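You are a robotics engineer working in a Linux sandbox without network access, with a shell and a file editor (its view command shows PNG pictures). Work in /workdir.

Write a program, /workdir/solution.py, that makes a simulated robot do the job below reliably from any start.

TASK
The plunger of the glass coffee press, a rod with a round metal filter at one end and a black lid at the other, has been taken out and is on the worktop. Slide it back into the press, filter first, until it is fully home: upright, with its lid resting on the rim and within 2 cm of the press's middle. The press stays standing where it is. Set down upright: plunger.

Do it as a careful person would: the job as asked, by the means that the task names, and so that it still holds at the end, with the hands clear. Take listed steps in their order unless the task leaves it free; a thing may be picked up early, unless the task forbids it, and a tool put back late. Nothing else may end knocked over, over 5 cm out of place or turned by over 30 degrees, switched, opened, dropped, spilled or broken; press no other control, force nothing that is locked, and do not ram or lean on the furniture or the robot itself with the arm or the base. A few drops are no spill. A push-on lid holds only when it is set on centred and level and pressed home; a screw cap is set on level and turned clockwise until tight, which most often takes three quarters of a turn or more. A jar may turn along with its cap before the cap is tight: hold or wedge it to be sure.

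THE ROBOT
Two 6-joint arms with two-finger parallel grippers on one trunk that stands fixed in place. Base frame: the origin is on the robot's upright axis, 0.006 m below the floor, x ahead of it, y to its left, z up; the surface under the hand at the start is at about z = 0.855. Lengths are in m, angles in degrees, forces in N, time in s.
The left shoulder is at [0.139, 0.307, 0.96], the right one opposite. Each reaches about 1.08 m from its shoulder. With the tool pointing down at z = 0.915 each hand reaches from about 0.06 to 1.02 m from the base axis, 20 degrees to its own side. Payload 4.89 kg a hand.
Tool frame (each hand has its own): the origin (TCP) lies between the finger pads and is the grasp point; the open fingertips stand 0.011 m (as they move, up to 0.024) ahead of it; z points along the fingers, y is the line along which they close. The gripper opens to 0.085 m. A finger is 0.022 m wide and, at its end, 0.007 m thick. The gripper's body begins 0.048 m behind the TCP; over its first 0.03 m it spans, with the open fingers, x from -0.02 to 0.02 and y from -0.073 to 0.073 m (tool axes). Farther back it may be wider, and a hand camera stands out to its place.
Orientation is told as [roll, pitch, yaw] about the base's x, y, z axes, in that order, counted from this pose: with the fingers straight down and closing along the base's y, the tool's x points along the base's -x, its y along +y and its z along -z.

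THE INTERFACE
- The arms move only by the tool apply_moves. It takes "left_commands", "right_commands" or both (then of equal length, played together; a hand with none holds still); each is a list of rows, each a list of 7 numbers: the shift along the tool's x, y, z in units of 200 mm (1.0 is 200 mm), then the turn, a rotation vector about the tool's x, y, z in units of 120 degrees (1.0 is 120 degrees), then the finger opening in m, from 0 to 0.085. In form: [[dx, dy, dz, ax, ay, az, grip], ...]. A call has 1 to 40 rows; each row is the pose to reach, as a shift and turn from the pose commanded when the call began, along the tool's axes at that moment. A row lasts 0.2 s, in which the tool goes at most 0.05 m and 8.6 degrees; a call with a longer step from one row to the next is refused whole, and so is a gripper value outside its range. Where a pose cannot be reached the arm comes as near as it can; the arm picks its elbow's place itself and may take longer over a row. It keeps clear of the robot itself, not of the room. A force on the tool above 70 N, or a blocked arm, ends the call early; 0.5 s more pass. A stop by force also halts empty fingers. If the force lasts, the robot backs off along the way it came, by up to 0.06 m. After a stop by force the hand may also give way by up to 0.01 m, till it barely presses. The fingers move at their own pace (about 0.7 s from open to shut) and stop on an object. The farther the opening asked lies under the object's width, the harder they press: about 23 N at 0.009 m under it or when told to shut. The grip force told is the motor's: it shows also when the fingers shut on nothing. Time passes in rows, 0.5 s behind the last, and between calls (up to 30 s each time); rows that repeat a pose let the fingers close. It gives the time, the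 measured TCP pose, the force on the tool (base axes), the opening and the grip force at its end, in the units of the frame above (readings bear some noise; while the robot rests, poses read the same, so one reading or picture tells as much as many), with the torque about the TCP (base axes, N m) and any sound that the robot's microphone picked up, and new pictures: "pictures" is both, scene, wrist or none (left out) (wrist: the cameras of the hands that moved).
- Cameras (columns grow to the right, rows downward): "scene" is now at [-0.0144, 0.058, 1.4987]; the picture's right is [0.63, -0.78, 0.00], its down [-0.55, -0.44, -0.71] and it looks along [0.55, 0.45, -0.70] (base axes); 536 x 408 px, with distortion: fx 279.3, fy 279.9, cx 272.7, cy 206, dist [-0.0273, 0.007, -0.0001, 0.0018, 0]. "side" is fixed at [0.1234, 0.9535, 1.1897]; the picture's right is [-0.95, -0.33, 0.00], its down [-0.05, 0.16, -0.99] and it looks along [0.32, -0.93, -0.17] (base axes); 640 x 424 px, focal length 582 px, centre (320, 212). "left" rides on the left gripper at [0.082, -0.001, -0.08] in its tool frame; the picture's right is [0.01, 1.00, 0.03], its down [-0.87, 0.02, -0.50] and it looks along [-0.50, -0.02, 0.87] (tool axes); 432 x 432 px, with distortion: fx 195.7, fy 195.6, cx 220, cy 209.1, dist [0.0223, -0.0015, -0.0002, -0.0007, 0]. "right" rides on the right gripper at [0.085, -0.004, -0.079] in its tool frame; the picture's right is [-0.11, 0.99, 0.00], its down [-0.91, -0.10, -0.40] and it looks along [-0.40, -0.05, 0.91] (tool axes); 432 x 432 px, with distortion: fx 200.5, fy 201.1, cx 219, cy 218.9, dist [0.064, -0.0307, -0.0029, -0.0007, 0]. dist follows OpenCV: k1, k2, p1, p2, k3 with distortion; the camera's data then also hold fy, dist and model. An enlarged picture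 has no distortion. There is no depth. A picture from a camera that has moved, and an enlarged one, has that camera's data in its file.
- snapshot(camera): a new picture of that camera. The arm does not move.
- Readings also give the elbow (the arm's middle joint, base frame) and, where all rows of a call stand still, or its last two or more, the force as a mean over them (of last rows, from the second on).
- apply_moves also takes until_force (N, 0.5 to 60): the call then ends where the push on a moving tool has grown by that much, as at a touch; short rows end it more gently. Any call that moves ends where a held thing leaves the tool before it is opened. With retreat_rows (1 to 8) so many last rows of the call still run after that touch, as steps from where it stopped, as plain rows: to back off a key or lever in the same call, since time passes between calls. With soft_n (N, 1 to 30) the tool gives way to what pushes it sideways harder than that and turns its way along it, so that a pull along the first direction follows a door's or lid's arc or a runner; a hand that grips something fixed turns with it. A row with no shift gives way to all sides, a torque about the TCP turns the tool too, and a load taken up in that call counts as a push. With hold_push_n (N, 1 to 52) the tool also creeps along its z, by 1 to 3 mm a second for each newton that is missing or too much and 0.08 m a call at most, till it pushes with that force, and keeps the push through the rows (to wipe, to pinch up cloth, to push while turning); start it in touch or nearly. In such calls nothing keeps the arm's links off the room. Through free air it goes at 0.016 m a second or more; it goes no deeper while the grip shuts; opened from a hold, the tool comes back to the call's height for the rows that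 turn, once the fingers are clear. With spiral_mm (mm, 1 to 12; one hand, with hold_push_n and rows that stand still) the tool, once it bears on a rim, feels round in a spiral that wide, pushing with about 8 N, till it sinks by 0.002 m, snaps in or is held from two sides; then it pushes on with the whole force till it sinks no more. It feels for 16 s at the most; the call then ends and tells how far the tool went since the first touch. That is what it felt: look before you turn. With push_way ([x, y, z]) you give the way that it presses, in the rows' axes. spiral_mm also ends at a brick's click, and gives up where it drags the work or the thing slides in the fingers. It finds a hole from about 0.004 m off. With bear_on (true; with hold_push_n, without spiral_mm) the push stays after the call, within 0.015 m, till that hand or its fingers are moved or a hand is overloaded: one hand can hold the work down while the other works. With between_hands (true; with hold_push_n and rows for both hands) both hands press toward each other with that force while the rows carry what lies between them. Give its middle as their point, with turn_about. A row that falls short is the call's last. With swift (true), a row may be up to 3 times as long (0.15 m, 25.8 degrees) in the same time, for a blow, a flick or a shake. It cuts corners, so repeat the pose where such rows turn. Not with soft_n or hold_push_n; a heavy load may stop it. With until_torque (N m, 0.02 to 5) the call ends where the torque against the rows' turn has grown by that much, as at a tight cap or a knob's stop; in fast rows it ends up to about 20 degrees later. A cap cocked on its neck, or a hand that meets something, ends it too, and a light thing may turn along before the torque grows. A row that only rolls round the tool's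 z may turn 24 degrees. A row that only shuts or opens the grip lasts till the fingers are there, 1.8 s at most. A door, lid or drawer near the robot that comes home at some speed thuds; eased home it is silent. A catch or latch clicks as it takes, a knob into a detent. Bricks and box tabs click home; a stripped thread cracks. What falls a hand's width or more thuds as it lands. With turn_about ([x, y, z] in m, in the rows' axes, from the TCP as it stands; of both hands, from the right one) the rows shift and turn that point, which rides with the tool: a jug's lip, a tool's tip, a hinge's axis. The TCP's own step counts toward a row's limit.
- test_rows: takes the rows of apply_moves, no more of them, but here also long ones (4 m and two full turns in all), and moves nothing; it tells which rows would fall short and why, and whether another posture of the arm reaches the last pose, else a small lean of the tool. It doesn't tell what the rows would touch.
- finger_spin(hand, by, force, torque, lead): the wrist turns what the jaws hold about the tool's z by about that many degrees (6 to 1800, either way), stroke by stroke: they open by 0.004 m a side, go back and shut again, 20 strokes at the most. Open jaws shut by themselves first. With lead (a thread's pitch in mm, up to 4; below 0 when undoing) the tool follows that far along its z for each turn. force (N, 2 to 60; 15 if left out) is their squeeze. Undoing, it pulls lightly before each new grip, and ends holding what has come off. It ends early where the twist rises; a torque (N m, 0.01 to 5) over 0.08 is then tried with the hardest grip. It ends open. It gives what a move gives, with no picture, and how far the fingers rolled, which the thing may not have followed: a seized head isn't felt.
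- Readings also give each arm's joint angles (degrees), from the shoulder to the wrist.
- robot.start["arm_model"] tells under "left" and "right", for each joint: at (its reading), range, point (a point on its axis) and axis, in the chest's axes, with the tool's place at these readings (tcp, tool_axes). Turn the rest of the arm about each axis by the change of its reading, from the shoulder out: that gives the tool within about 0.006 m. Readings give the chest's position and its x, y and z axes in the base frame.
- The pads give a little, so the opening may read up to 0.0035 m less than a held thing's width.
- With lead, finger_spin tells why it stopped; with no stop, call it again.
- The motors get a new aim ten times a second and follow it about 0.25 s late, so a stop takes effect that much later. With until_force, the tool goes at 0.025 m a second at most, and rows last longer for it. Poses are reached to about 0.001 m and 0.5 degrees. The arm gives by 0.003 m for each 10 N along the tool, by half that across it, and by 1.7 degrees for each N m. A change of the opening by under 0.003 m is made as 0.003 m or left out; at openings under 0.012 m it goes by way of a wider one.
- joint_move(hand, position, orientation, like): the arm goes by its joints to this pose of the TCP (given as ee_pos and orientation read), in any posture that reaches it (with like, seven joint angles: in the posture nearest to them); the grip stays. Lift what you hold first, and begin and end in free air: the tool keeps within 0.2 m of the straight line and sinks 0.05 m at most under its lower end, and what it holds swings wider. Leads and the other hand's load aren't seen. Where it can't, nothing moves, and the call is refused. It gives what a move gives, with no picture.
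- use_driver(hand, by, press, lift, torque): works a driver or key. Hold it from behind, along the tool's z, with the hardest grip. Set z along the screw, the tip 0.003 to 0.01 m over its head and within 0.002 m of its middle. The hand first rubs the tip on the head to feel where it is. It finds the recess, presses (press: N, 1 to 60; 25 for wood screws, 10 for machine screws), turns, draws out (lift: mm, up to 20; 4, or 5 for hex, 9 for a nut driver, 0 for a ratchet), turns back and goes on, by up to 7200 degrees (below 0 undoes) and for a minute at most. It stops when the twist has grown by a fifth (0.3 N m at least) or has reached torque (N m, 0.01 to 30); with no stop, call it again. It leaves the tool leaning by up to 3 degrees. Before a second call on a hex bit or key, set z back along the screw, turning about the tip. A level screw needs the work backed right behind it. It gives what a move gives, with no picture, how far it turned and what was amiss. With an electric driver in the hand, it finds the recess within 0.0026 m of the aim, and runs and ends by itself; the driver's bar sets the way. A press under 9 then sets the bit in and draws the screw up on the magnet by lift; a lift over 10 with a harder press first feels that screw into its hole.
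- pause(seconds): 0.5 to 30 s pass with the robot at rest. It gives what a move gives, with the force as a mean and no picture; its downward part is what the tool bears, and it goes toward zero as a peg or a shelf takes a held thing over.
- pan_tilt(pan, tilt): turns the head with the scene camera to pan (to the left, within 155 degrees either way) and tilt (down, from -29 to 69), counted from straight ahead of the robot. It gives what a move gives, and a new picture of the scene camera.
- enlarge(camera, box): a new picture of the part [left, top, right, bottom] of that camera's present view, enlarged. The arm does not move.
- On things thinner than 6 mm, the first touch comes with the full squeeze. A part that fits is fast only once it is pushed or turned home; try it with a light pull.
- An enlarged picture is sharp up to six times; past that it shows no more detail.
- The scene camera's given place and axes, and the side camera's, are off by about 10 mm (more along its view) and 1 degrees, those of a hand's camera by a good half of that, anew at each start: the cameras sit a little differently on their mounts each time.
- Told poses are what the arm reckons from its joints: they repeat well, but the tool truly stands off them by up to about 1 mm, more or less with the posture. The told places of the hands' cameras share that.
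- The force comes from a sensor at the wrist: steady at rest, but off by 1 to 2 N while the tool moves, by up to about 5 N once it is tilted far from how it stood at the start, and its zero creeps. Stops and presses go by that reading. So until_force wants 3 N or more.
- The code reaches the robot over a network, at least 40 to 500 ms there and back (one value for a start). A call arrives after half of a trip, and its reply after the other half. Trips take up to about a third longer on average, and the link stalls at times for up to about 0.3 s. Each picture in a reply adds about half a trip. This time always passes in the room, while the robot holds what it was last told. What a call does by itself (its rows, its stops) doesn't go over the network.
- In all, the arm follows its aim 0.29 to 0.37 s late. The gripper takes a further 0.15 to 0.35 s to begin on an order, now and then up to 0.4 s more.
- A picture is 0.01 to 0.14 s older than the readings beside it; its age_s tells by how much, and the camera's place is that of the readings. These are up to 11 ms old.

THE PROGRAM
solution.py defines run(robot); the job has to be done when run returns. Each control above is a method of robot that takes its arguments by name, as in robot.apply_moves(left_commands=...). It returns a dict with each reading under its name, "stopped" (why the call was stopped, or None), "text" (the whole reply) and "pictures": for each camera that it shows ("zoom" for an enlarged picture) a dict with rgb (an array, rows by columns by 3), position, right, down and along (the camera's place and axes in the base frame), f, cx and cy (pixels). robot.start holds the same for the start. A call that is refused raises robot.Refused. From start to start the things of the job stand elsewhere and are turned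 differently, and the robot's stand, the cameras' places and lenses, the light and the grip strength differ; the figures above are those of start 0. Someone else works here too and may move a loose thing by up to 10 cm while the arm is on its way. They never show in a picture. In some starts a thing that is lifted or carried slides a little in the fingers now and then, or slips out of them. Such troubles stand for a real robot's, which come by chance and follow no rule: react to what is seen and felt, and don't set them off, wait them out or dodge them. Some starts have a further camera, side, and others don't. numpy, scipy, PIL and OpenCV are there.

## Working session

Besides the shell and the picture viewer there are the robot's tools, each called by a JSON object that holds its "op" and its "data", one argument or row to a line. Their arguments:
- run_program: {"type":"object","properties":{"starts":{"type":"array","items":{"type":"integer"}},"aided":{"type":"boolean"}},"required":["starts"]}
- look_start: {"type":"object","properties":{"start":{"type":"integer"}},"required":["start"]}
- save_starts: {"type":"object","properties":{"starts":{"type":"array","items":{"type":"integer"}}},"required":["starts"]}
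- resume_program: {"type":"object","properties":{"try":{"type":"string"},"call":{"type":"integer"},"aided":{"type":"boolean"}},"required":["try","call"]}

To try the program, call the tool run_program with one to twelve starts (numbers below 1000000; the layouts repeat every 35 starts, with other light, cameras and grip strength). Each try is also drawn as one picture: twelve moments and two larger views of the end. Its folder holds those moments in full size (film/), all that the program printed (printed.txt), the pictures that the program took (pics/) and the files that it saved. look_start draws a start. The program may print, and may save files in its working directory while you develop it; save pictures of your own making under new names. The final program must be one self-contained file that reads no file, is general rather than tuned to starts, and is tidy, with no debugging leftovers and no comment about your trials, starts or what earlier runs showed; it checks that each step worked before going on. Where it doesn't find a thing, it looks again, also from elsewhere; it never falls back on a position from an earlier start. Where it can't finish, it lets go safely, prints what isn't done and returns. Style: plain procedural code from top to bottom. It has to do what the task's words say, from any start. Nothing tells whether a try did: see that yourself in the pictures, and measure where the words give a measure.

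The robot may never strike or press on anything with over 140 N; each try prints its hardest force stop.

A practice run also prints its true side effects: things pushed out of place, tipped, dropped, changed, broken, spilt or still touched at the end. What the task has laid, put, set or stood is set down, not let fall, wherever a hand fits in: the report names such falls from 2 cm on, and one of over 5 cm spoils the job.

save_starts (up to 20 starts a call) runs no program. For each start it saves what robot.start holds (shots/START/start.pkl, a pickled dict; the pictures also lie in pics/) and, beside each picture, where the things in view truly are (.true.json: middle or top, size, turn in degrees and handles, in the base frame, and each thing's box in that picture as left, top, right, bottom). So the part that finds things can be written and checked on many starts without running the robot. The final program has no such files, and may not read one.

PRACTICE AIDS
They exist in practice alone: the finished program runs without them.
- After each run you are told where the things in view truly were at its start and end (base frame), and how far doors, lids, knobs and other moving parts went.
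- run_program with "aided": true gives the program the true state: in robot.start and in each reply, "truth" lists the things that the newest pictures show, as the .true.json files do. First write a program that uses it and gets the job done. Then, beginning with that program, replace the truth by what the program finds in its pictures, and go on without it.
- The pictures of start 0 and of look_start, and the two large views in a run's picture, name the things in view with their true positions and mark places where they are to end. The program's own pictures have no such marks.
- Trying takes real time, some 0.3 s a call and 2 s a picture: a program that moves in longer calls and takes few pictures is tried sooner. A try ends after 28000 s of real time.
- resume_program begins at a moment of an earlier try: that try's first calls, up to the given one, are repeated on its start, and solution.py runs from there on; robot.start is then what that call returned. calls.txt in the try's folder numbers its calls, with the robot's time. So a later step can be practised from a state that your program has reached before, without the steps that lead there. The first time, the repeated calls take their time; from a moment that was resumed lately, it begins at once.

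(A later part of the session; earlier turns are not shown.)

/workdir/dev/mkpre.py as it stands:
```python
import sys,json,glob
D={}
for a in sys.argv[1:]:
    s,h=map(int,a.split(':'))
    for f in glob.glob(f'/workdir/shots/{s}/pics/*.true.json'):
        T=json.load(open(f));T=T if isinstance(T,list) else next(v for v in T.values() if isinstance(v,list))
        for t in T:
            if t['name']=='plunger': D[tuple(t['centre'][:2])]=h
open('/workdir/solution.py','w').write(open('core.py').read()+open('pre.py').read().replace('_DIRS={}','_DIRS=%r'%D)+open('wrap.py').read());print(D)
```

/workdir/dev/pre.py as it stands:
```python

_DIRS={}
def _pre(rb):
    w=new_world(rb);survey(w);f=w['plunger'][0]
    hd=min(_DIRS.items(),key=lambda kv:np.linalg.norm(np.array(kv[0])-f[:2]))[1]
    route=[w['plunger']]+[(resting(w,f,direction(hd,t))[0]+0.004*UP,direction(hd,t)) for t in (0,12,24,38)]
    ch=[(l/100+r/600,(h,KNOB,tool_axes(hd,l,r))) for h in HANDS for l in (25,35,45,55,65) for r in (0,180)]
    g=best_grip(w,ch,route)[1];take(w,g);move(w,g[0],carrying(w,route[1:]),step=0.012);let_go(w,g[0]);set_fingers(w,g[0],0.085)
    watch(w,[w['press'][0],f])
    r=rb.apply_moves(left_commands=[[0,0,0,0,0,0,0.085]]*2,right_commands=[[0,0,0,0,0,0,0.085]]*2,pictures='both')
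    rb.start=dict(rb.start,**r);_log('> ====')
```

```bash
cd /workdir/dev && cut -c1-210 ../runs/016_start800049/dev.txt | head -60; grep -n -i "short" ../runs/016_start800049/calls.txt | cut -c1-400
```

```text
> search press
 see 3 press s:0.86 l:0.81 r:- 2 ok at [ 0.4812 -0.2684  0.8956] tilt 0.0 ERR foot [-3.6  7.2 12.6] top [-3.6  7.2 12.6] [1.021 1.021 1.022 1.02  0.896]
> search plunger
 see 9 plunger s:X s:X s:X s:0.77 l:0.76 r:- 2 ok at [0.3145 0.0551 0.9345] tilt 87.2 ERR foot [-0.4 -0.4 12. ] top [-1.   1.1 10.7] [1.025 1.014 1.021 1.018 0.896]
> watch
   mv 18.7 left 17 [0.38, 0.3149, 1.3669] [0.4, -30.0, -88.1] F [-0.5, -0.9, -0.1] w 0.0853 0.0  
   mv 22.9 right 17 [0.5003, -0.4498, 1.3657] [-0.2, -29.8, 103.2] F [-0.3, -0.6, 0.6] w 0.0853 0.1  
 see 12 press s:0.80 l:0.88 r:0.70 3 ok at [ 0.4881 -0.2761  0.8819] tilt 0.0 ERR foot [ 3.3 -0.6 -1.1] top [ 3.3 -0.6 -1.1] [1.049 1.038 1.047 1.042 0.882]
 see 15 plunger s:0.80 l:0.85 r:0.70 3 ok at [0.3168 0.0547 0.9209] tilt 86.4 ERR foot [ 1.8 -0.8 -1.6] top [ 1.4  0.1 -0.3] [1.048 1.03  1.051 1.04  0.883]
> stand_up
   mv 33.1 left 19 [0.5183, 0.1444, 1.2132] [0.2, 24.6, 24.0] F [0.2, 0.7, -0.1] w 0.0623 0.0  
   mv 41.9 left 40 [0.5196, 0.1446, 1.015] [-0.2, 24.3, 23.9] F [0.3, -0.1, 0.8] w 0.0623 0.0  
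   mv 42.9 left 1 [0.5197, 0.1444, 1.011] [-0.2, 24.3, 23.9] F [-0.2, -0.2, 0.5] w 0.0623 0.0  
 see 21 plunger s:0.92 l:0.50 r:0.68 3 ok at [0.3177 0.0555 0.9216] tilt 86.4 ERR foot [ 2.8  0.  -0.9] top [2.5 0.3 0.6] [1.048 1.029 1.052 1.04  0.883]
   mv 49.2 left 21 [0.4894, 0.131, 0.9393] [0.1, 24.7, 24.0] F [0.5, 0.3, 0.3] w 0.0623 0.0  
 see 23 plunger s:0.87 l:- r:0.59 2 ok at [0.3178 0.0558 0.9219] tilt 86.4 ERR foot [ 2.8  0.3 -0.7] top [2.8 0.2 0.7] [1.048 1.029 1.054 1.04  0.883]
   mv 52.1 left 2 [0.4895, 0.131, 0.9395] [0.1, 24.7, 24.0] F [0.7, 0.2, 0.3] w 0.0299 71.7  
   mv 57.1 left 21 [0.3745, 0.0807, 1.0788] [0.0, -61.8, 23.7] F [1.7, -0.1, -3.4] w 0.0299 71.6  
> set_down
 see 25 plunger s:X l:- r:0.67 1 ok at [0.3815 0.0824 0.8905] tilt 0.8 ERR foot [ 1.5 -2.7  3. ] top [ 2.2 -3.   3. ] [1.047 1.029 1.054 1.04  0.883]
   mv 59.0 left 1 [0.374, 0.0831, 1.0787] [-1.5, -61.8, 25.0] F [1.8, -1.0, -2.6] w 0.0299 72.1  
   mv 60.8 left 34 [0.3742, 0.0831, 1.0743] [-1.4, -61.8, 25.0] F [2.0, -0.5, -0.1] w 0.0299 71.6 stopped in row 6 (left hand): the force on the tool changed by as much as was as 
> let_go left
   mv 62.5 left 2 [0.3742, 0.0831, 1.0743] [-1.5, -61.8, 25.0] F [1.6, -0.2, -0.6] w 0.0623 0.0  
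   mv 63.8 left 6 [0.361, 0.0774, 1.0822] [-1.5, -61.8, 25.0] F [2.0, -0.8, -1.1] w 0.0623 0.0  
SETBACK let_go the left hand fell short of its aim
SETBACK set_down the left hand fell short of its aim
SETBACK stand_up the left hand fell short of its aim
> watch
   mv 69.0 left 22 [0.4997, 0.3432, 1.3522] [-0.1, -30.2, -96.8] F [-0.4, -1.7, 0.0] w 0.0623 0.2  
   mv 70.2 right 2 [0.4997, -0.4498, 1.3525] [0.0, -30.0, 98.0] F [-0.9, -0.2, 0.6] w 0.0853 0.0  
 see 28 press s:0.82 l:0.87 r:0.72 3 ok at [ 0.488  -0.2771  0.8828] tilt 0.0 ERR foot [ 3.1 -1.6 -0.2] top [ 3.1 -1.6 -0.2] [1.048 1.028 1.053 1.04  0.883]
 see 31 plunger s:0.88 l:0.85 r:0.83 3 ok at [0.3821 0.0849 0.8839] tilt 0.1 ERR foot [ 1.1 -1.1  0.4] top [ 0.7 -1.1  0.4] [1.049 1.028 1.052 1.04  0.883]
> pick_up
   mv 80.7 right 32 [0.3527, 0.0608, 1.2131] [-0.2, -24.8, 41.0] F [-0.1, -0.7, -0.3] w 0.0623 0.0  
   mv 84.3 right 14 [0.3549, 0.061, 1.1476] [0.2, -25.3, 40.8] F [-0.2, -0.1, 0.2] w 0.0623 0.1  
 see 34 plunger s:0.85 l:0.92 r:0.61 3 ok at [0.381  0.0844 0.8822] tilt 0.1 ERR foot [-0.  -1.6 -1.3] top [-0.2 -1.7 -1.3] [1.047 1.026 1.049 1.038 0.881]
   mv 90.8 right 22 [0.3786, 0.0828, 1.0734] [-0.1, -24.9, 40.9] F [0.3, -0.3, -0.2] w 0.0623 0.1  
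 see 37 plunger s:X l:0.87 r:0.72 2 ok at [0.381  0.0844 0.8822] tilt 0.0 ERR foot [-0.  -1.6 -1.3] top [-0.1 -1.7 -1.3] [1.047 1.026 1.049 1.038 0.881]
   mv 94.2 right 2 [0.3786, 0.0829, 1.0736] [-0.2, -24.9, 41.0] F [0.1, -0.5, 0.1] w 0.0299 72.0  
   mv 97.8 right 14 [0.3788, 0.0823, 1.2748] [-0.1, -24.9, 40.9] F [0.3, -0.4, -2.3] w 0.0299 71.4  
> enter_press
   mv 102.6 right 20 [0.4843, -0.279, 1.2761] [-0.1, -24.9, 40.9] F [0.0, 0.1, -2.1] w 0.0299 71.5  
 see 40 press s:0.81 l:0.85 r:0.45 3 ok at [ 0.4853 -0.2772  0.881 ] tilt 0.0 ERR foot [ 0.4 -1.6 -2. ] top [ 0.4 -1.6 -2. ] [1.048 1.026 1.048 1.038 0.881]
 see 43 plunger s:0.86 l:0.73 r:0.77 3 ok at [ 0.487  -0.2771  1.0845] tilt 0.1 ERR foot [-0.  -1.1 -1. ] top [ 0.1 -0.9 -1. ] [1.049 1.027 1.048 1.038 0.882]
   mv 107.2 right 8 [0.483, -0.2788, 1.2478] [-0.1, -24.9, 40.9] F [-0.1, -0.3, -1.6] w 0.0299 72.1  
   mv 110.6 right 13 [0.4832, -0.2793, 1.2228] [-0.1, -24.9, 40.9] F [-0.1, -0.5, -1.8] w 0.0299 71.9  
 see 46 plunger s:0.86 l:0.68 r:0.76 3 ok at [ 0.4869 -0.2788  1.0314] tilt 0.6 ERR foot [ 0.9 -1.8 -1.1] top [-0.3 -0.2 -1.1] [1.049 1.027 1.048 1.039 0.882]
> push_home
   mv 116.0 right 19 [0.4825, -0.2788, 1.1295] [-0.1, -24.9, 40.9] F [0.0, -0.7, -1.1] w 0.0299 71.3  
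 see 49 press s:0.75 l:0.83 r:0.75 3 ok at [ 0.4851 -0.2769  0.8822] tilt 0.0 ERR foot [ 0.3 -1.4 -0.8] top [ 0.3 -1.4 -0.8] [1.049 1.027 1.048 1.039 0.882]
 see 52 plunger s:0.74 l:0.71 r:0.79 3 ok at [ 0.4859 -0.2778  0.9381] tilt 0.5 ERR foot [ 0.9 -1.8 -0.4] top [ 0.3 -0.4 -0.4] [1.049 1.027 1.048 1.039 0.882]
   mv 118.6 right 1 [0.4824, -0.2788, 1.1295] [-0.1, -24.9, 40.9] F [0.1, -0.3, -0.9] w 0.0299 71.4  
   mv 124.4 right 28 [0.4825, -0.2784, 1.095] [-0.1, -24.9, 40.9] F [0.2, -0.4, 0.2] w 0.0299 71.6 stopped in row 26 (right hand): the force on the tool changed by as much as was  
 see 55 press s:0.72 l:0.93 r:0.73 3 ok at [ 0.4851 -0.2769  0.8823] tilt 0.0 ERR foot [ 0.2 -1.3 -0.7] top [ 0.2 -1.3 -0.7] [1.049 1.027 1.048 1.039 0.882]
 see 58 plunger s:0.75 l:0.67 r:0.74 3 ok at [ 0.4858 -0.2767  0.904 ] tilt 0.1 ERR foot [ 0.8 -0.7 -0.5] top [ 0.7 -0.4 -0.5] [1.048 1.027 1.048 1.039 0.882]
> let_go right
   mv 127.7 right 2 [0.4825, -0.2784, 1.095] [-0.1, -24.9, 40.9] F [0.5, -0.4, -0.1] w 0.0623 0.0  
   mv 129.7 right 6 [0.4566, -0.3005, 1.1678] [-0.3, -25.1, 40.9] F [-0.1, -0.4, -1.0] w 0.0623 0.0  
> watch
```

```bash
cd /workdir/dev && python mkpre.py 9:-15 18:20 27:10 22:-20 2:-70 13:90 21:150 25:60 32:0 14:120
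```

```text
{(0.572, 0.146): -15, (0.59, 0.136): 20, (0.522, 0.076): 10, (0.616, 0.238): -20, (0.517, -0.004): -70, (0.558, 0.163): 90, (0.556, 0.157): 150, (0.483, 0.171): 60, (0.541, 0.207): 0, (0.529, 0.162): 120}
```

{"op": "run_program", "data": {
  "starts": [9,18,27,22,2,13,21,25,32,14],
  "aided": true
}}

```text
start 9: the program crashed; ended at 44 s after 30 calls; force stops 0; side effects: press lid was dropped, not set down; picture: runs/017_start9/film.png
truly, at the start (base frame, m): plunger middle [0.572, 0.146, 0.934], turned 26.0 degrees; flask cap middle [0.741, 0.304, 0.979], turned 119.0 degrees; flask cap middle [0.759, 0.18, 0.966], turned -68.0 degrees; vacuum flask middle [0.741, 0.304, 0.898], turned 119.0 degrees; vacuum flask middle [0.759, 0.18, 0.902], turned -68.0 degrees; canister lid middle [0.693, -0.258, 0.976], turned 96.0 degrees; coffee press middle [0.457, -0.098, 0.92], turned 122.0 degrees; cocoa canister middle [0.693, -0.258, 0.909], turned 96.0 degrees; mug middle [0.626, 0.005, 0.886], turned 87.0 degrees; tap spout middle [0.74, 0.603, 1.091], turned to 0.0 degrees (shut 0.0, open 60.0); tap lever middle [0.809, 0.544, 0.907], turned to 0.0 degrees (shut 0.0, open 40.0); top brewing unit drawer middle [0.499, -0.057, 0.727], slid to 0.0 (shut 0.0, open 0.437)
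truly, at the end (base frame, m): plunger middle [0.62, 0.16, 0.883], turned 68.0 degrees; flask cap middle [0.759, 0.18, 0.966], turned -68.0 degrees; flask cap middle [0.741, 0.304, 0.979], turned 119.0 degrees; vacuum flask middle [0.759, 0.18, 0.902], turned -68.0 degrees; mug middle [0.626, 0.005, 0.886], turned 87.0 degrees; vacuum flask middle [0.741, 0.304, 0.898], turned 119.0 degrees; coffee press middle [0.457, -0.098, 0.92], turned 122.0 degrees; canister lid middle [0.693, -0.258, 0.976], turned 96.0 degrees; cocoa canister middle [0.693, -0.258, 0.909], turned 96.0 degrees
truly, parts that move: tap spout turns from 0 (shut) to 60 (open) degrees: 0 at the start, 0 to 0 on the way, 0 at the end; tap lever turns from 0 (shut) to 40 (open) degrees: 0 at the start, 0 to 0 on the way, 0 at the end; top brewing unit drawer slides from 0 (shut) to 437 (open) mm: 0 at the start, 0 to 0 on the way, 0 at the end
Traceback (most recent call last):
  File "solution.py", line 995, in run
    if '_pre' in globals(): _pre(rb)
                            ~~~~^^^^
  File "solution.py", line 939, in _pre
    watch(w,[w['press'][0],f])
    ~~~~~^^^^^^^^^^^^^^^^^^^^^
  File "solution.py", line 986, in h
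    try: return f(world,*a,**k)
                ~^^^^^^^^^^^^^^
  File "solution.py", line 636, in watch
    park(world, hand, np.clip(y, -0.45, 0.45), middle)
    ~~~~^^^^^^^^^^^^^^^^^^^^^^^^^^^^^^^^^^^^^^^^^^^^^^
  File "solution.py", line 624, in park
    move(world, hand, [raised, *via, aimed])
    ~~~~^^^^^^^^^^^^^^^^^^^^^^^^^^^^^^^^^^^^
  File "solution.py", line 601, in move
    raise Setback(f"the {hand} hand was {stopped}")
<run_path>.Setback: the left hand was stopped in row 3 (left hand): the arm was blocked; the commanded pose is now the measured one

start 18: the program crashed; ended at 59 s after 29 calls; force stops 0; side effects: press lid was dropped, not set down; picture: runs/017_start18/film.png
truly, at the start (base frame, m): plunger middle [0.59, 0.136, 0.952], turned 3.0 degrees; flask cap middle [0.726, 0.077, 1.077], turned 44.0 degrees; coffee press middle [0.407, 0.02, 0.938], turned 109.0 degrees; vacuum flask middle [0.726, 0.077, 0.963], turned 44.0 degrees; mug middle [0.722, -0.093, 0.903], turned 87.0 degrees; tap spout middle [0.745, 0.578, 1.112], turned to 0.0 degrees (shut 0.0, open 60.0); tap lever middle [0.814, 0.518, 0.924], turned to -0.0 degrees (shut 0.0, open 40.0); top brewing unit drawer middle [0.493, -0.092, 0.741], slid to 0.0 (shut 0.0, open 0.446)
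truly, at the end (base frame, m): plunger middle [0.659, 0.144, 0.9], turned 99.0 degrees; flask cap middle [0.726, 0.077, 1.077], turned 44.0 degrees; vacuum flask middle [0.726, 0.077, 0.963], turned 44.0 degrees; mug middle [0.722, -0.093, 0.903], turned 87.0 degrees; tap spout middle [0.745, 0.578, 1.112], turned to 0.0 degrees (shut 0.0, open 60.0); coffee press middle [0.407, 0.02, 0.938], turned 109.0 degrees; tap lever middle [0.814, 0.518, 0.924], turned to -0.0 degrees (shut 0.0, open 40.0)
truly, parts that move: tap spout turns from 0 (shut) to 60 (open) degrees: 0 at the start, 0 to 0 on the way, 0 at the end; tap lever turns from 0 (shut) to 40 (open) degrees: -0 at the start, -0 to -0 on the way, -0 at the end; top brewing unit drawer slides from 0 (shut) to 446 (open) mm: 0 at the start, 0 to 0 on the way, 0 at the end
Traceback (most recent call last):
  File "solution.py", line 995, in run
    if '_pre' in globals(): _pre(rb)
                            ~~~~^^^^
  File "solution.py", line 939, in _pre
    watch(w,[w['press'][0],f])
    ~~~~~^^^^^^^^^^^^^^^^^^^^^
  File "solution.py", line 986, in h
    try: return f(world,*a,**k)
                ~^^^^^^^^^^^^^^
  File "solution.py", line 636, in watch
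    park(world, hand, np.clip(y, -0.45, 0.45), middle)
    ~~~~^^^^^^^^^^^^^^^^^^^^^^^^^^^^^^^^^^^^^^^^^^^^^^
  File "solution.py", line 624, in park
    move(world, hand, [raised, *via, aimed])
    ~~~~^^^^^^^^^^^^^^^^^^^^^^^^^^^^^^^^^^^^
  File "solution.py", line 601, in move
    raise Setback(f"the {hand} hand was {stopped}")
<run_path>.Setback: the left hand was stopped in row 3 (left hand): the arm was blocked (hand on something outside); the commanded pose is now the measured one

start 27: the program ran to its end; ended at 272 s after 163 calls; force stops 0; side effects: none; picture: runs/017_start27/film.png
truly, at the start (base frame, m): plunger middle [0.522, 0.076, 0.945], turned 172.0 degrees; press top [0.467, -0.148, 0.861], turned 167.0 degrees; flask cap middle [0.631, 0.219, 1.071], turned -43.0 degrees; vacuum flask middle [0.631, 0.219, 0.957], turned -43.0 degrees; mug middle [0.672, 0.078, 0.893], turned 94.0 degrees; coffee press middle [0.443, -0.143, 0.931], turned 167.0 degrees; top brewing unit drawer middle [0.511, -0.004, 0.733], slid to 0.0 (shut 0.0, open 0.448)
truly, at the end (base frame, m): plunger middle [0.467, -0.148, 0.966], turned -166.0 degrees; flask cap middle [0.623, 0.246, 1.071], turned -44.0 degrees
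truly, parts that move: top brewing unit drawer slides from 0 (shut) to 448 (open) mm: 0 at the start, 0 to 0 on the way, 0 at the end; second brewing unit drawer slides from 0 (shut) to 448 (open) mm: 0 at the start, 0 to 0 on the way, 0 at the end; tap spout turns from 0 (shut) to 60 (open) degrees: 0 at the start, 0 to 0 on the way, 0 at the end
Done: the plunger is home, with its lid on the rim of the press.

start 22: the program crashed; ended at 51 s after 30 calls; force stops 0; side effects: press lid was dropped, not set down; picture: runs/017_start22/film.png
truly, at the start (base frame, m): plunger middle [0.616, 0.238, 0.985], turned 77.0 degrees; press top [0.429, -0.037, 0.899], turned -164.0 degrees; tap spout middle [0.701, 0.57, 1.15], turned to 0.0 degrees (shut 0.0, open 60.0); flask cap middle [0.638, -0.144, 1.032], turned 140.0 degrees; coffee press middle [0.404, -0.044, 0.971], turned -164.0 degrees; vacuum flask middle [0.638, -0.144, 0.947], turned 140.0 degrees; tap lever middle [0.772, 0.508, 0.956], turned to -0.0 degrees (shut 0.0, open 40.0); mug middle [0.689, 0.062, 0.934], turned 87.0 degrees; top brewing unit drawer middle [0.443, -0.12, 0.768], slid to 0.0 (shut 0.0, open 0.458)
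truly, at the end (base frame, m): plunger middle [0.674, 0.235, 0.931], turned 71.0 degrees; mug middle [0.689, 0.062, 0.934], turned 87.0 degrees; flask cap middle [0.638, -0.144, 1.032], turned 140.0 degrees; tap lever middle [0.772, 0.508, 0.956], turned to -0.0 degrees (shut 0.0, open 40.0); tap spout middle [0.701, 0.57, 1.15], turned to 0.0 degrees (shut 0.0, open 60.0); vacuum flask middle [0.638, -0.144, 0.947], turned 140.0 degrees; coffee press middle [0.404, -0.044, 0.971], turned -164.0 degrees
truly, parts that move: tap spout turns from 0 (shut) to 60 (open) degrees: 0 at the start, 0 to 0 on the way, 0 at the end; tap lever turns from 0 (shut) to 40 (open) degrees: -0 at the start, -0 to -0 on the way, -0 at the end; top brewing unit drawer slides from 0 (shut) to 458 (open) mm: 0 at the start, 0 to 0 on the way, 0 at the end
Traceback (most recent call last):
  File "solution.py", line 995, in run
    if '_pre' in globals(): _pre(rb)
                            ~~~~^^^^
  File "solution.py", line 939, in _pre
    watch(w,[w['press'][0],f])
    ~~~~~^^^^^^^^^^^^^^^^^^^^^
  File "solution.py", line 986, in h
    try: return f(world,*a,**k)
                ~^^^^^^^^^^^^^^
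  File "solution.py", line 636, in watch
    park(world, hand, np.clip(y, -0.45, 0.45), middle)
    ~~~~^^^^^^^^^^^^^^^^^^^^^^^^^^^^^^^^^^^^^^^^^^^^^^
  File "solution.py", line 624, in park
    move(world, hand, [raised, *via, aimed])
    ~~~~^^^^^^^^^^^^^^^^^^^^^^^^^^^^^^^^^^^^
  File "solution.py", line 601, in move
    raise Setback(f"the {hand} hand was {stopped}")
<run_path>.Setback: the left hand was stopped in row 2 (left hand): the arm was blocked (hand on something outside); the commanded pose is now the measured one

start 2: the program ran to its end; ended at 433 s after 225 calls; force stops 0; side effects: none; picture: runs/017_start2/film.png
truly, at the start (base frame, m): plunger middle [0.517, -0.004, 0.981], turned 16.0 degrees; press top [0.336, -0.17, 0.895], turned 47.0 degrees; flask cap middle [0.652, 0.067, 1.11], turned -102.0 degrees; vacuum flask middle [0.652, 0.067, 0.993], turned -102.0 degrees; coffee press middle [0.353, -0.151, 0.967], turned 47.0 degrees; mug middle [0.707, -0.045, 0.932], turned 90.0 degrees
truly, at the end (base frame, m): plunger middle [0.335, -0.17, 1.002], turned -55.0 degrees; flask cap middle [0.652, 0.067, 1.11], turned -102.0 degrees
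truly, parts that move: top brewing unit drawer slides from 0 (shut) to 457 (open) mm: 0 at the start, 0 to 0 on the way, 0 at the end; second brewing unit drawer slides from 0 (shut) to 457 (open) mm: 0 at the start, 0 to 0 on the way, 0 at the end; tap spout turns from 0 (shut) to 60 (open) degrees: 0 at the start, 0 to 0 on the way, 0 at the end
Setback: the plunger is no longer where it was.
Setback: the plunger slipped out of the fingers.
Done: the plunger is home, with its lid on the rim of the press.

start 13: the program ran to its end; ended at 297 s after 195 calls; force stops 0; side effects: none; picture: runs/017_start13/film.png
truly, at the start (base frame, m): plunger middle [0.558, 0.163, 0.94], turned 125.0 degrees; press top [0.303, -0.069, 0.857], turned 52.0 degrees; bag of sugar middle [0.658, 0.353, 0.91], turned 139.0 degrees; flask cap middle [0.701, 0.107, 0.972], turned 10.0 degrees; coffee press middle [0.318, -0.049, 0.926], turned 52.0 degrees; vacuum flask middle [0.701, 0.107, 0.907], turned 10.0 degrees; mug middle [0.684, -0.035, 0.892], turned 96.0 degrees; tap spout middle [0.593, 0.691, 1.099], turned to 0.0 degrees (shut 0.0, open 60.0)
truly, at the end (base frame, m): plunger middle [0.302, -0.068, 0.96], turned -102.0 degrees
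truly, parts that move: tap spout turns from 0 (shut) to 60 (open) degrees: 0 at the start, 0 to 0 on the way, 0 at the end; top brewing unit drawer slides from 0 (shut) to 443 (open) mm: 0 at the start, 0 to 0 on the way, 0 at the end; tap lever turns from 0 (shut) to 40 (open) degrees: -0 at the start, -0 to -0 on the way, -0 at the end; second brewing unit drawer slides from 0 (shut) to 443 (open) mm: 0 at the start, 0 to 0 on the way, 0 at the end
Setback: the fingers missed the plunger.
Done: the plunger is home, with its lid on the rim of the press.

start 21: the program ran to its end; ended at 133 s after 94 calls; force stops 0; side effects: press lid was lifted, not slid; picture: runs/017_start21/film.png
truly, at the start (base frame, m): plunger middle [0.556, 0.157, 0.971], turned 148.0 degrees; mug middle [0.601, -0.059, 0.917], turned 88.0 degrees; coffee press middle [0.446, -0.074, 0.957], turned -121.0 degrees; flask cap middle [0.704, 0.049, 1.018], turned 45.0 degrees; vacuum flask middle [0.704, 0.049, 0.934], turned 45.0 degrees; top brewing unit drawer middle [0.516, -0.126, 0.755], slid to 0.0 (shut 0.0, open 0.458); tap spout middle [0.758, 0.569, 1.136], turned to 0.0 degrees (shut 0.0, open 60.0)
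truly, at the end (base frame, m): plunger middle [0.523, 0.178, 0.971], turned 144.0 degrees; flask cap middle [0.704, 0.049, 1.018], turned 45.0 degrees; vacuum flask middle [0.704, 0.049, 0.934], turned 45.0 degrees; coffee press middle [0.446, -0.074, 0.957], turned -121.0 degrees; mug middle [0.601, -0.059, 0.917], turned 88.0 degrees
truly, parts that move: top brewing unit drawer slides from 0 (shut) to 458 (open) mm: 0 at the start, 0 to 0 on the way, 0 at the end; tap spout turns from 0 (shut) to 60 (open) degrees: 0 at the start, 0 to 0 on the way, 0 at the end
Setback: the right hand fell short of its aim.
Setback: the left hand fell short of its aim.
Setback: the left hand fell short of its aim.
Setback: the left hand fell short of its aim.
Setback: the left hand fell short of its aim.
Setback: the left hand fell short of its aim.
Setback: the left hand fell short of its aim.
Setback: the left hand fell short of its aim.
Setback: the left hand fell short of its aim.
Not done: the plunger has not been seen fully home in the press.

start 25: the program ran to its end; ended at 249 s after 159 calls; force stops 0; side effects: none; picture: runs/017_start25/film.png
truly, at the start (base frame, m): plunger middle [0.483, 0.171, 0.954], turned -27.0 degrees; press top [0.442, -0.062, 0.869], turned -118.0 degrees; coffee press middle [0.43, -0.084, 0.94], turned -118.0 degrees; mug middle [0.592, 0.009, 0.902], turned 89.0 degrees; tap spout middle [0.735, 0.627, 1.116], turned to 0.0 degrees (shut 0.0, open 60.0); top brewing unit drawer middle [0.507, -0.058, 0.741], slid to 0.0 (shut 0.0, open 0.449); tap lever middle [0.807, 0.569, 0.926], turned to -0.0 degrees (shut 0.0, open 40.0)
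truly, at the end (base frame, m): plunger middle [0.442, -0.062, 0.975], turned -138.0 degrees
truly, parts that move: tap spout turns from 0 (shut) to 60 (open) degrees: 0 at the start, 0 to 0 on the way, 0 at the end; top brewing unit drawer slides from 0 (shut) to 449 (open) mm: 0 at the start, 0 to 0 on the way, 0 at the end; tap lever turns from 0 (shut) to 40 (open) degrees: -0 at the start, -0 to -0 on the way, -0 at the end; second brewing unit drawer slides from 0 (shut) to 449 (open) mm: 0 at the start, 0 to 0 on the way, 0 at the end
Done: the plunger is home, with its lid on the rim of the press.

start 32: the program crashed; ended at 50 s after 30 calls; force stops 0; side effects: none; picture: runs/017_start32/film.png
truly, at the start (base frame, m): plunger middle [0.541, 0.207, 0.957], turned -43.0 degrees; press top [0.31, -0.003, 0.873], turned -90.0 degrees; coffee press middle [0.31, -0.028, 0.943], turned -90.0 degrees; flask cap middle [0.698, 0.213, 0.989], turned 97.0 degrees; tap spout middle [0.691, 0.55, 1.118], turned to 0.0 degrees (shut 0.0, open 60.0); mug middle [0.682, 0.094, 0.904], turned 87.0 degrees; vacuum flask middle [0.698, 0.213, 0.924], turned 97.0 degrees; top brewing unit drawer middle [0.44, -0.123, 0.745], slid to 0.0 (shut 0.0, open 0.447); tap lever middle [0.761, 0.489, 0.929], turned to 0.0 degrees (shut 0.0, open 40.0)
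truly, at the end (base frame, m): plunger middle [0.63, 0.164, 0.946], turned -33.0 degrees; press top [0.31, -0.003, 0.873], turned -90.0 degrees; flask cap middle [0.703, 0.212, 0.989], turned 102.0 degrees; vacuum flask middle [0.703, 0.212, 0.924], turned 101.0 degrees; mug middle [0.684, 0.092, 0.904], turned 85.0 degrees; tap spout middle [0.691, 0.55, 1.118], turned to 0.0 degrees (shut 0.0, open 60.0); tap lever middle [0.761, 0.489, 0.929], turned to 0.0 degrees (shut 0.0, open 40.0)
truly, parts that move: tap spout turns from 0 (shut) to 60 (open) degrees: 0 at the start, 0 to 0 on the way, 0 at the end; top brewing unit drawer slides from 0 (shut) to 447 (open) mm: 0 at the start, 0 to 0 on the way, 0 at the end; tap lever turns from 0 (shut) to 40 (open) degrees: 0 at the start, 0 to 0 on the way, 0 at the end
Traceback (most recent call last):
  File "solution.py", line 995, in run
    if '_pre' in globals(): _pre(rb)
                            ~~~~^^^^
  File "solution.py", line 939, in _pre
    watch(w,[w['press'][0],f])
    ~~~~~^^^^^^^^^^^^^^^^^^^^^
  File "solution.py", line 986, in h
    try: return f(world,*a,**k)
                ~^^^^^^^^^^^^^^
  File "solution.py", line 636, in watch
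    park(world, hand, np.clip(y, -0.45, 0.45), middle)
    ~~~~^^^^^^^^^^^^^^^^^^^^^^^^^^^^^^^^^^^^^^^^^^^^^^
  File "solution.py", line 624, in park
    move(world, hand, [raised, *via, aimed])
    ~~~~^^^^^^^^^^^^^^^^^^^^^^^^^^^^^^^^^^^^
  File "solution.py", line 601, in move
    raise Setback(f"the {hand} hand was {stopped}")
<run_path>.Setback: the left hand was stopped in row 3 (left hand): the arm was blocked (hand on something outside); the commanded pose is now the measured one

start 14: the program ran to its end; ended at 214 s after 119 calls; force stops 0; side effects: press lid was lifted, not slid; picture: runs/017_start14/film.png
truly, at the start (base frame, m): plunger middle [0.529, 0.162, 0.971], turned 150.0 degrees; flask cap middle [0.646, 0.285, 1.1], turned 122.0 degrees; coffee press middle [0.432, -0.079, 0.957], turned 54.0 degrees; vacuum flask middle [0.646, 0.285, 0.983], turned 122.0 degrees; canister lid middle [0.684, -0.15, 1.015], turned 164.0 degrees; cocoa canister middle [0.684, -0.15, 0.945], turned 164.0 degrees; tap spout middle [0.673, 0.589, 1.136], turned to 0.0 degrees (shut 0.0, open 60.0); mug middle [0.68, 0.047, 0.919], turned 89.0 degrees; top brewing unit drawer middle [0.442, -0.11, 0.754], slid to 0.0 (shut 0.0, open 0.459); tap lever middle [0.747, 0.53, 0.943], turned to -0.0 degrees (shut 0.0, open 40.0)
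truly, at the end (base frame, m): plunger middle [0.48, 0.11, 0.971], turned 178.0 degrees; flask cap middle [0.646, 0.285, 1.1], turned 122.0 degrees; mug middle [0.68, 0.047, 0.919], turned 89.0 degrees; canister lid middle [0.684, -0.15, 1.015], turned 164.0 degrees; vacuum flask middle [0.646, 0.285, 0.983], turned 122.0 degrees; coffee press middle [0.432, -0.079, 0.957], turned 54.0 degrees; tap spout middle [0.673, 0.589, 1.136], turned to 0.0 degrees (shut 0.0, open 60.0); cocoa canister middle [0.684, -0.15, 0.945], turned 164.0 degrees
truly, parts that move: tap spout turns from 0 (shut) to 60 (open) degrees: 0 at the start, 0 to 0 on the way, 0 at the end; top brewing unit drawer slides from 0 (shut) to 459 (open) mm: 0 at the start, 0 to 0 on the way, 0 at the end; tap lever turns from 0 (shut) to 40 (open) degrees: -0 at the start, -0 to -0 on the way, -0 at the end; second brewing unit drawer slides from 0 (shut) to 459 (open) mm: 0 at the start, 0 to 0 on the way, 0 at the end
Setback: the right hand fell short of its aim.
Setback: the right hand fell short of its aim.
Setback: the right hand fell short of its aim.
Setback: the right hand fell short of its aim.
Setback: the right hand fell short of its aim.
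Setback: the right hand fell short of its aim.
Setback: the right hand fell short of its aim.
Setback: the right hand fell short of its aim.
Setback: the right hand fell short of its aim.
Not done: the plunger has not been seen fully home in the press.
```

```bash
cd /workdir/dev && for s in 21 14; do echo == $s; cut -c1-170 ../runs/017_start$s/dev.txt | sed -n '/====/,$p' | grep -v "^ see" | head -42; done; tail -5 ../runs/017_start21/calls.txt | cut -c1-600
```

```text
== 21
> ====
> search press
> search plunger
> watch
   mv 62.2 left 2 [0.5003, 0.4003, 1.341] [0.3, -29.9, -87.5] F [-0.1, 0.4, 0.6] w 0.0853 0.1  
   mv 63.3 right 2 [0.4028, -0.3189, 1.3404] [0.0, -30.0, 75.6] F [-0.8, 0.4, -1.1] w 0.0853 0.1  
> stand_up
   mv 75.1 right 29 [0.3636, 0.1512, 1.2189] [-35.5, 24.0, 110.4] F [0.3, -0.4, -2.6] w 0.0623 0.0  
SETBACK stand_up the right hand fell short of its aim
> watch
   mv 76.2 left 2 [0.4992, 0.4013, 1.34] [-0.3, -30.4, -87.2] F [1.6, 0.2, 0.3] w 0.0853 0.0  
   mv 80.1 right 15 [0.4009, -0.3181, 1.3419] [-0.6, -30.0, 75.6] F [-0.9, -0.1, -1.2] w 0.0623 0.0  
> stand_up
   mv 93.7 left 34 [0.3681, 0.2184, 1.2004] [-32.5, 20.7, 136.1] F [-0.2, -1.6, 0.8] w 0.0623 0.1  
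   mv 102.4 left 40 [0.367, 0.2184, 1.002] [-32.1, 20.3, 135.6] F [-0.5, -1.7, 0.9] w 0.0623 0.1  
   mv 103.7 left 3 [0.3671, 0.2181, 0.9879] [-32.5, 20.7, 136.0] F [-0.5, -1.3, 1.1] w 0.0623 0.2  
   mv 109.7 left 21 [0.4141, 0.2323, 0.9249] [-32.1, 20.9, 135.7] F [-0.8, -1.0, 1.2] w 0.0623 0.0  
   mv 112.2 left 2 [0.4142, 0.2322, 0.9251] [-32.1, 20.8, 135.7] F [-0.6, -1.4, 1.6] w 0.0295 45.7  
   mv 117.3 left 22 [0.5218, 0.1711, 1.0674] [0.2, -61.9, 120.3] F [-4.6, -1.6, -6.7] w 0.0295 45.5  
> set_down
   mv 118.9 left 1 [0.5245, 0.1747, 1.0678] [3.0, -61.3, 117.8] F [-4.7, -1.3, -5.0] w 0.0295 46.0  
   mv 121.4 left 34 [0.5242, 0.1752, 1.0577] [2.8, -61.3, 118.0] F [-4.7, -1.1, -3.7] w 0.0295 45.9 stopped in row 9 (left hand): the force on the tool changed by as much
> let_go left
   mv 123.1 left 2 [0.5243, 0.1752, 1.0576] [2.8, -61.3, 118.0] F [-4.4, -1.0, -3.4] w 0.0629 0.0  
   mv 125.0 left 6 [0.5608, 0.1149, 1.0965] [2.8, -61.2, 118.0] F [-4.5, -1.5, -3.8] w 0.0629 0.0  
> watch
   mv 126.2 left 3 [0.5603, 0.116, 1.1556] [2.7, -61.0, 118.0] F [-3.6, -1.4, -3.6] w 0.0629 0.1  
SETBACK watch the left hand fell short of its aim
> watch
   mv 127.2 left 2 [0.5594, 0.1167, 1.1572] [2.7, -61.2, 118.0] F [-4.4, -1.3, -3.2] w 0.0629 0.1  
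SETBACK watch the left hand fell short of its aim
> watch
   mv 128.1 left 2 [0.5587, 0.1167, 1.1593] [3.2, -60.8, 117.6] F [-4.0, -1.3, -4.3] w 0.0629 0.0  
SETBACK watch the left hand fell short of its aim
> watch
   mv 129.1 left 2 [0.5585, 0.118, 1.1613] [3.1, -60.7, 117.6] F [-4.2, -1.0, -3.5] w 0.0629 0.1  
SETBACK watch the left hand fell short of its aim
> watch
   mv 130.0 left 2 [0.5575, 0.119, 1.1642] [3.1, -60.7, 117.6] F [-4.6, -1.1, -4.2] w 0.0629 0.1  
SETBACK watch the left hand fell short of its aim
> watch
   mv 131.0 left 2 [0.5561, 0.1198, 1.1672] [3.1, -60.7, 117.6] F [-4.8, -1.5, -3.9] w 0.0629 0.0  
== 14
> ====
> search press
> search plunger
> watch
   mv 78.7 left 3 [0.4997, 0.4115, 1.3431] [-0.1, -30.1, -90.4] F [0.5, 0.9, 1.4] w 0.0853 0.0  
   mv 80.0 right 2 [0.4997, -0.3653, 1.342] [0.1, -30.3, 90.4] F [-1.4, 0.3, 0.5] w 0.0853 0.2  
> stand_up
> lay_in_the_open
   mv 93.3 left 23 [0.5302, 0.2173, 1.2017] [-0.1, 0.8, -59.4] F [0.1, 0.3, -0.1] w 0.0352 0.0  
   mv 102.1 left 40 [0.5302, 0.2177, 1.0027] [0.1, 0.6, -59.7] F [0.3, 0.5, 0.6] w 0.0352 0.0  
   mv 103.2 left 1 [0.5299, 0.2177, 0.9975] [-0.1, 0.1, -59.7] F [-0.1, -0.3, 0.2] w 0.0352 0.1  
   mv 109.9 left 21 [0.5281, 0.2211, 0.9173] [0.5, 0.4, -59.2] F [0.0, -0.5, 0.2] w 0.0352 0.2  
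   mv 113.7 left 2 [0.528, 0.2211, 0.9174] [0.5, 0.4, -58.7] F [0.0, 0.0, 0.9] w 0.0052 77.1  
   mv 119.9 left 26 [0.4835, 0.1383, 1.1899] [2.0, -0.2, -29.2] F [0.2, 0.4, -1.5] w 0.0052 76.6  
> set_down
   mv 122.6 left 1 [0.4835, 0.1385, 1.1898] [2.0, -0.1, -29.3] F [0.5, 0.3, -1.3] w 0.0052 77.2  
   mv 131.5 left 40 [0.4839, 0.1385, 0.99] [2.0, -0.1, -29.3] F [0.1, -0.2, -0.7] w 0.0048 77.0  
   mv 133.9 left 8 [0.4838, 0.1391, 0.9505] [2.0, -0.1, -29.3] F [-0.1, -0.1, -1.1] w 0.0048 76.6  
   mv 139.6 left 34 [0.4836, 0.1391, 0.9195] [2.0, 0.1, -29.3] F [0.1, 0.2, -0.7] w 0.0048 76.8 stopped in row 24 (left hand): the force on the tool changed by as much as
> let_go left
   mv 141.3 left 2 [0.4835, 0.1391, 0.9192] [2.0, 0.2, -29.2] F [0.3, 0.2, 0.2] w 0.0348 0.2  
   mv 143.3 left 6 [0.4811, 0.1362, 0.9995] [2.0, 0.1, -29.3] F [0.1, -0.2, 0.0] w 0.0348 0.1  
> watch
   mv 147.4 left 16 [0.5011, 0.3626, 1.3425] [0.4, -30.1, -92.2] F [0.6, 0.7, 1.3] w 0.0348 0.0  
   mv 148.7 right 2 [0.4993, -0.3632, 1.3426] [0.0, -30.3, 92.1] F [-1.9, -0.2, 0.6] w 0.0853 0.0  
   mv 161.4 right 35 [0.3434, 0.173, 1.2005] [0.6, 24.6, 156.2] F [0.6, -0.7, -0.4] w 0.0624 0.1  
   mv 170.3 right 40 [0.3431, 0.1735, 1.0007] [0.1, 24.3, 156.0] F [0.2, -0.1, 0.1] w 0.0624 0.0  
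   mv 177.1 right 21 [0.3732, 0.1615, 0.9291] [0.1, 24.3, 155.9] F [0.7, -0.1, 0.4] w 0.0624 0.1  
   mv 180.4 right 2 [0.3734, 0.1613, 0.9292] [0.0, 24.3, 155.9] F [0.6, -0.1, 0.7] w 0.03 79.8  
   mv 185.9 right 23 [0.4872, 0.1089, 1.0705] [-0.8, -61.8, 156.3] F [-2.4, 1.6, -1.1] w 0.03 79.8  
> set_down
   mv 188.1 right 1 [0.487, 0.1071, 1.0697] [-1.3, -62.4, 156.7] F [-2.1, 2.0, -1.0] w 0.03 79.5  
   mv 190.5 right 34 [0.487, 0.1075, 1.0623] [-1.4, -62.4, 156.8] F [-2.6, 2.0, 1.1] w 0.03 79.8 stopped in row 8 (right hand): the force on the tool changed by as much a
> let_go right
   mv 192.3 right 2 [0.487, 0.1076, 1.0623] [-1.3, -62.4, 156.7] F [-2.1, 1.9, 0.9] w 0.0624 0.0  
   mv 194.4 right 6 [0.5509, 0.0781, 1.0992] [-1.4, -62.2, 157.2] F [-2.3, 1.5, 0.3] w 0.0624 0.1  
> watch
   mv 195.8 left 2 [0.4997, 0.3706, 1.3436] [0.3, -30.0, -96.3] F [0.9, 0.8, 1.6] w 0.0348 0.0  
   mv 197.2 right 3 [0.5502, 0.0769, 1.1452] [-2.4, -62.3, 157.8] F [-1.4, 1.5, 0.1] w 0.0624 0.0  
SETBACK watch the right hand fell short of its aim
> watch
   mv 198.5 left 2 [0.4999, 0.3707, 1.3435] [-0.2, -30.0, -96.4] F [0.9, 0.8, 1.6] w 0.0348 0.0  
90 129.1 s apply_moves
91 130.0 s apply_moves
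92 131.0 s apply_moves
93 131.9 s apply_moves
94 132.9 s apply_moves
```

```bash
cd /workdir/dev && for s in 9 18 22 32; do echo == $s; grep " mv" ../runs/017_start$s/dev.txt | tail -4| cut -c1-150; done; ls ../runs/017_start18/film
```

```text
== 9
   mv 38.6 left 2 [0.6797, 0.1221, 1.0104] [-0.1, 12.8, -15.1] F [-0.1, 0.8, -0.7] w 0.0623 0.0  
   mv 40.6 left 6 [0.697, 0.1177, 1.0876] [-0.1, 12.8, -15.1] F [-0.3, 0.5, -1.6] w 0.0623 0.1  
   mv 42.2 left 2 [0.697, 0.1177, 1.088] [-0.1, 12.8, -15.1] F [-0.5, 0.5, -1.4] w 0.0853 0.0  
   mv 44.2 left 15 [0.6853, 0.1215, 1.0994] [-0.3, 13.2, -15.2] F [-0.2, 0.2, -1.2] w 0.0853 0.2 stopped in row 3 (left hand): the arm was blocked; th
== 18
   mv 51.5 left 2 [0.6944, 0.1734, 1.031] [0.3, 12.8, 20.5] F [1.0, 0.0, 0.0] w 0.0617 0.0  
   mv 53.8 left 6 [0.7114, 0.1792, 1.1087] [0.3, 12.8, 20.5] F [0.0, -0.4, -0.3] w 0.0617 0.1  
   mv 55.8 left 2 [0.7114, 0.1791, 1.1087] [0.3, 12.8, 20.5] F [0.0, -0.6, -0.3] w 0.0853 0.0  
   mv 58.3 left 20 [0.7002, 0.1856, 1.1203] [0.8, 13.8, 20.6] F [0.7, -0.7, -0.8] w 0.0853 0.0 stopped in row 3 (left hand): the arm was blocked (hand
== 22
   mv 45.8 left 2 [0.7244, 0.1981, 1.0703] [0.1, 2.9, -19.8] F [0.3, -0.4, -0.3] w 0.0621 0.1  
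   mv 48.0 left 6 [0.728, 0.1965, 1.1497] [0.1, 2.9, -19.8] F [1.0, -0.1, -0.1] w 0.0621 0.1  
   mv 49.7 left 2 [0.728, 0.1966, 1.1499] [0.1, 2.9, -19.8] F [0.8, -0.1, -0.1] w 0.0848 0.1  
   mv 51.1 left 13 [0.7271, 0.1964, 1.1586] [0.0, 3.2, -19.9] F [0.6, 0.2, -0.4] w 0.0848 0.0 stopped in row 2 (left hand): the arm was blocked (hand 
== 32
   mv 44.5 left 2 [0.6562, 0.2057, 1.0393] [0.3, 13.1, 0.3] F [-0.4, -0.9, 0.1] w 0.0624 0.0  
   mv 46.7 left 6 [0.6743, 0.2057, 1.1169] [0.3, 13.1, 0.4] F [-0.1, -0.3, -0.3] w 0.0624 0.2  
   mv 48.6 left 2 [0.6743, 0.206, 1.1173] [0.3, 13.1, 0.4] F [0.3, -0.4, -0.2] w 0.0852 0.0  
   mv 50.0 left 19 [0.6719, 0.2061, 1.1274] [0.4, 13.6, 0.3] F [0.4, -0.6, -0.4] w 0.0852 0.0 stopped in row 3 (left hand): the arm was blocked (hand 
00_0s.png
01_5s.png
02_11s.png
03_17s.png
04_22s.png
05_28s.png
06_34s.png
07_41s.png
08_46s.png
09_51s.png
10_58s.png
11_59s.png
```

View /workdir/runs/017_start21/film.png

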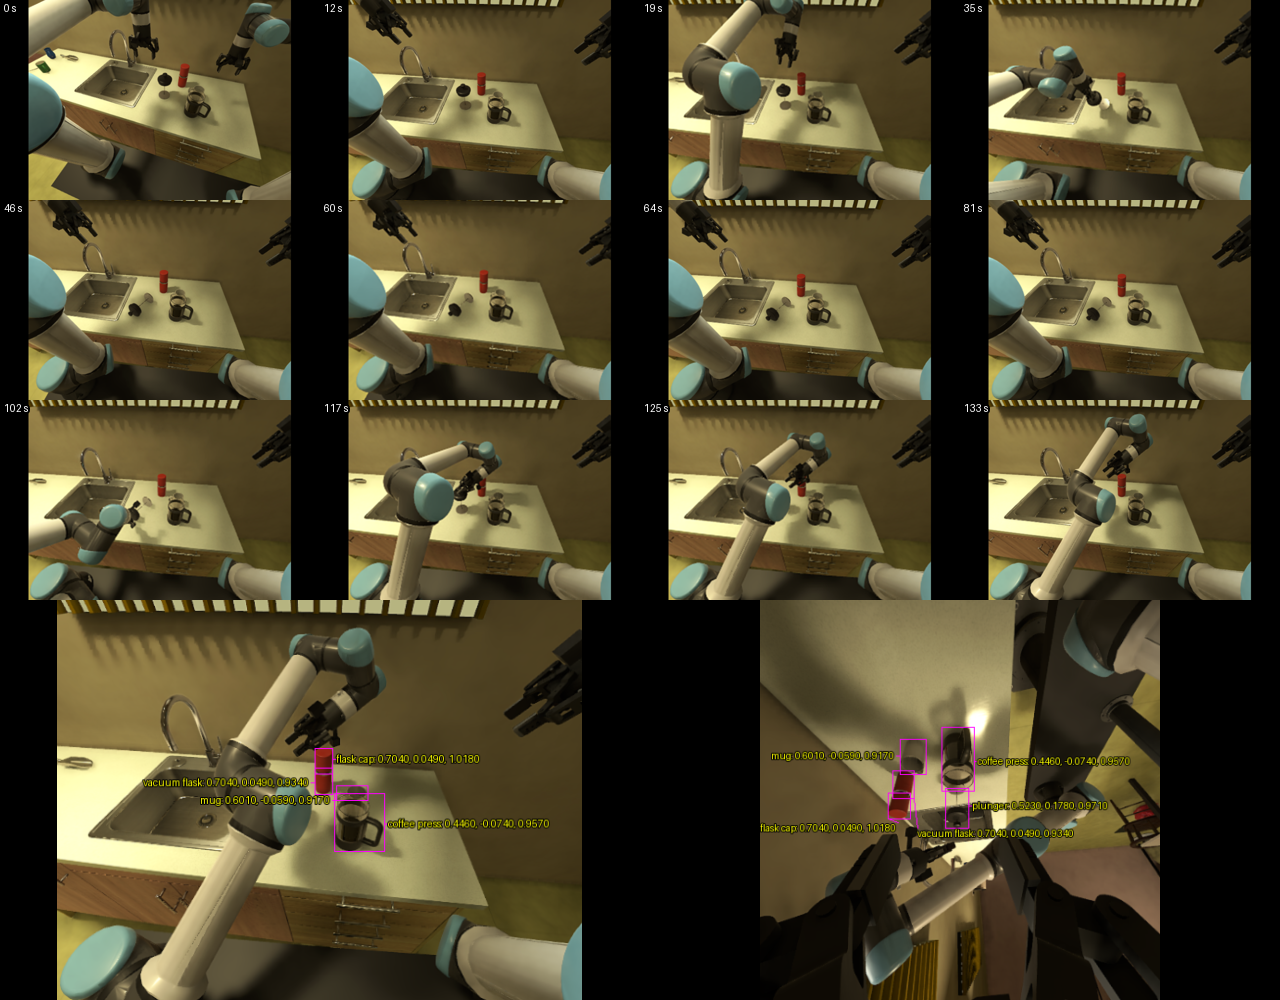

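```bash
cd /workdir && python - <<'E'
from PIL import Image
import glob
ims=[]
for s in (9,18,22,32):
    im=Image.open(f'runs/017_start{s}/film.png');ims.append(im.crop((0,600,1280,1000)).resize((960,300)))
W=Image.new('RGB',(960,1200))
for i,im in enumerate(ims): W.paste(im,(0,300*i))
W.save('pics/a.png')
E
```

```text
(no output)
```

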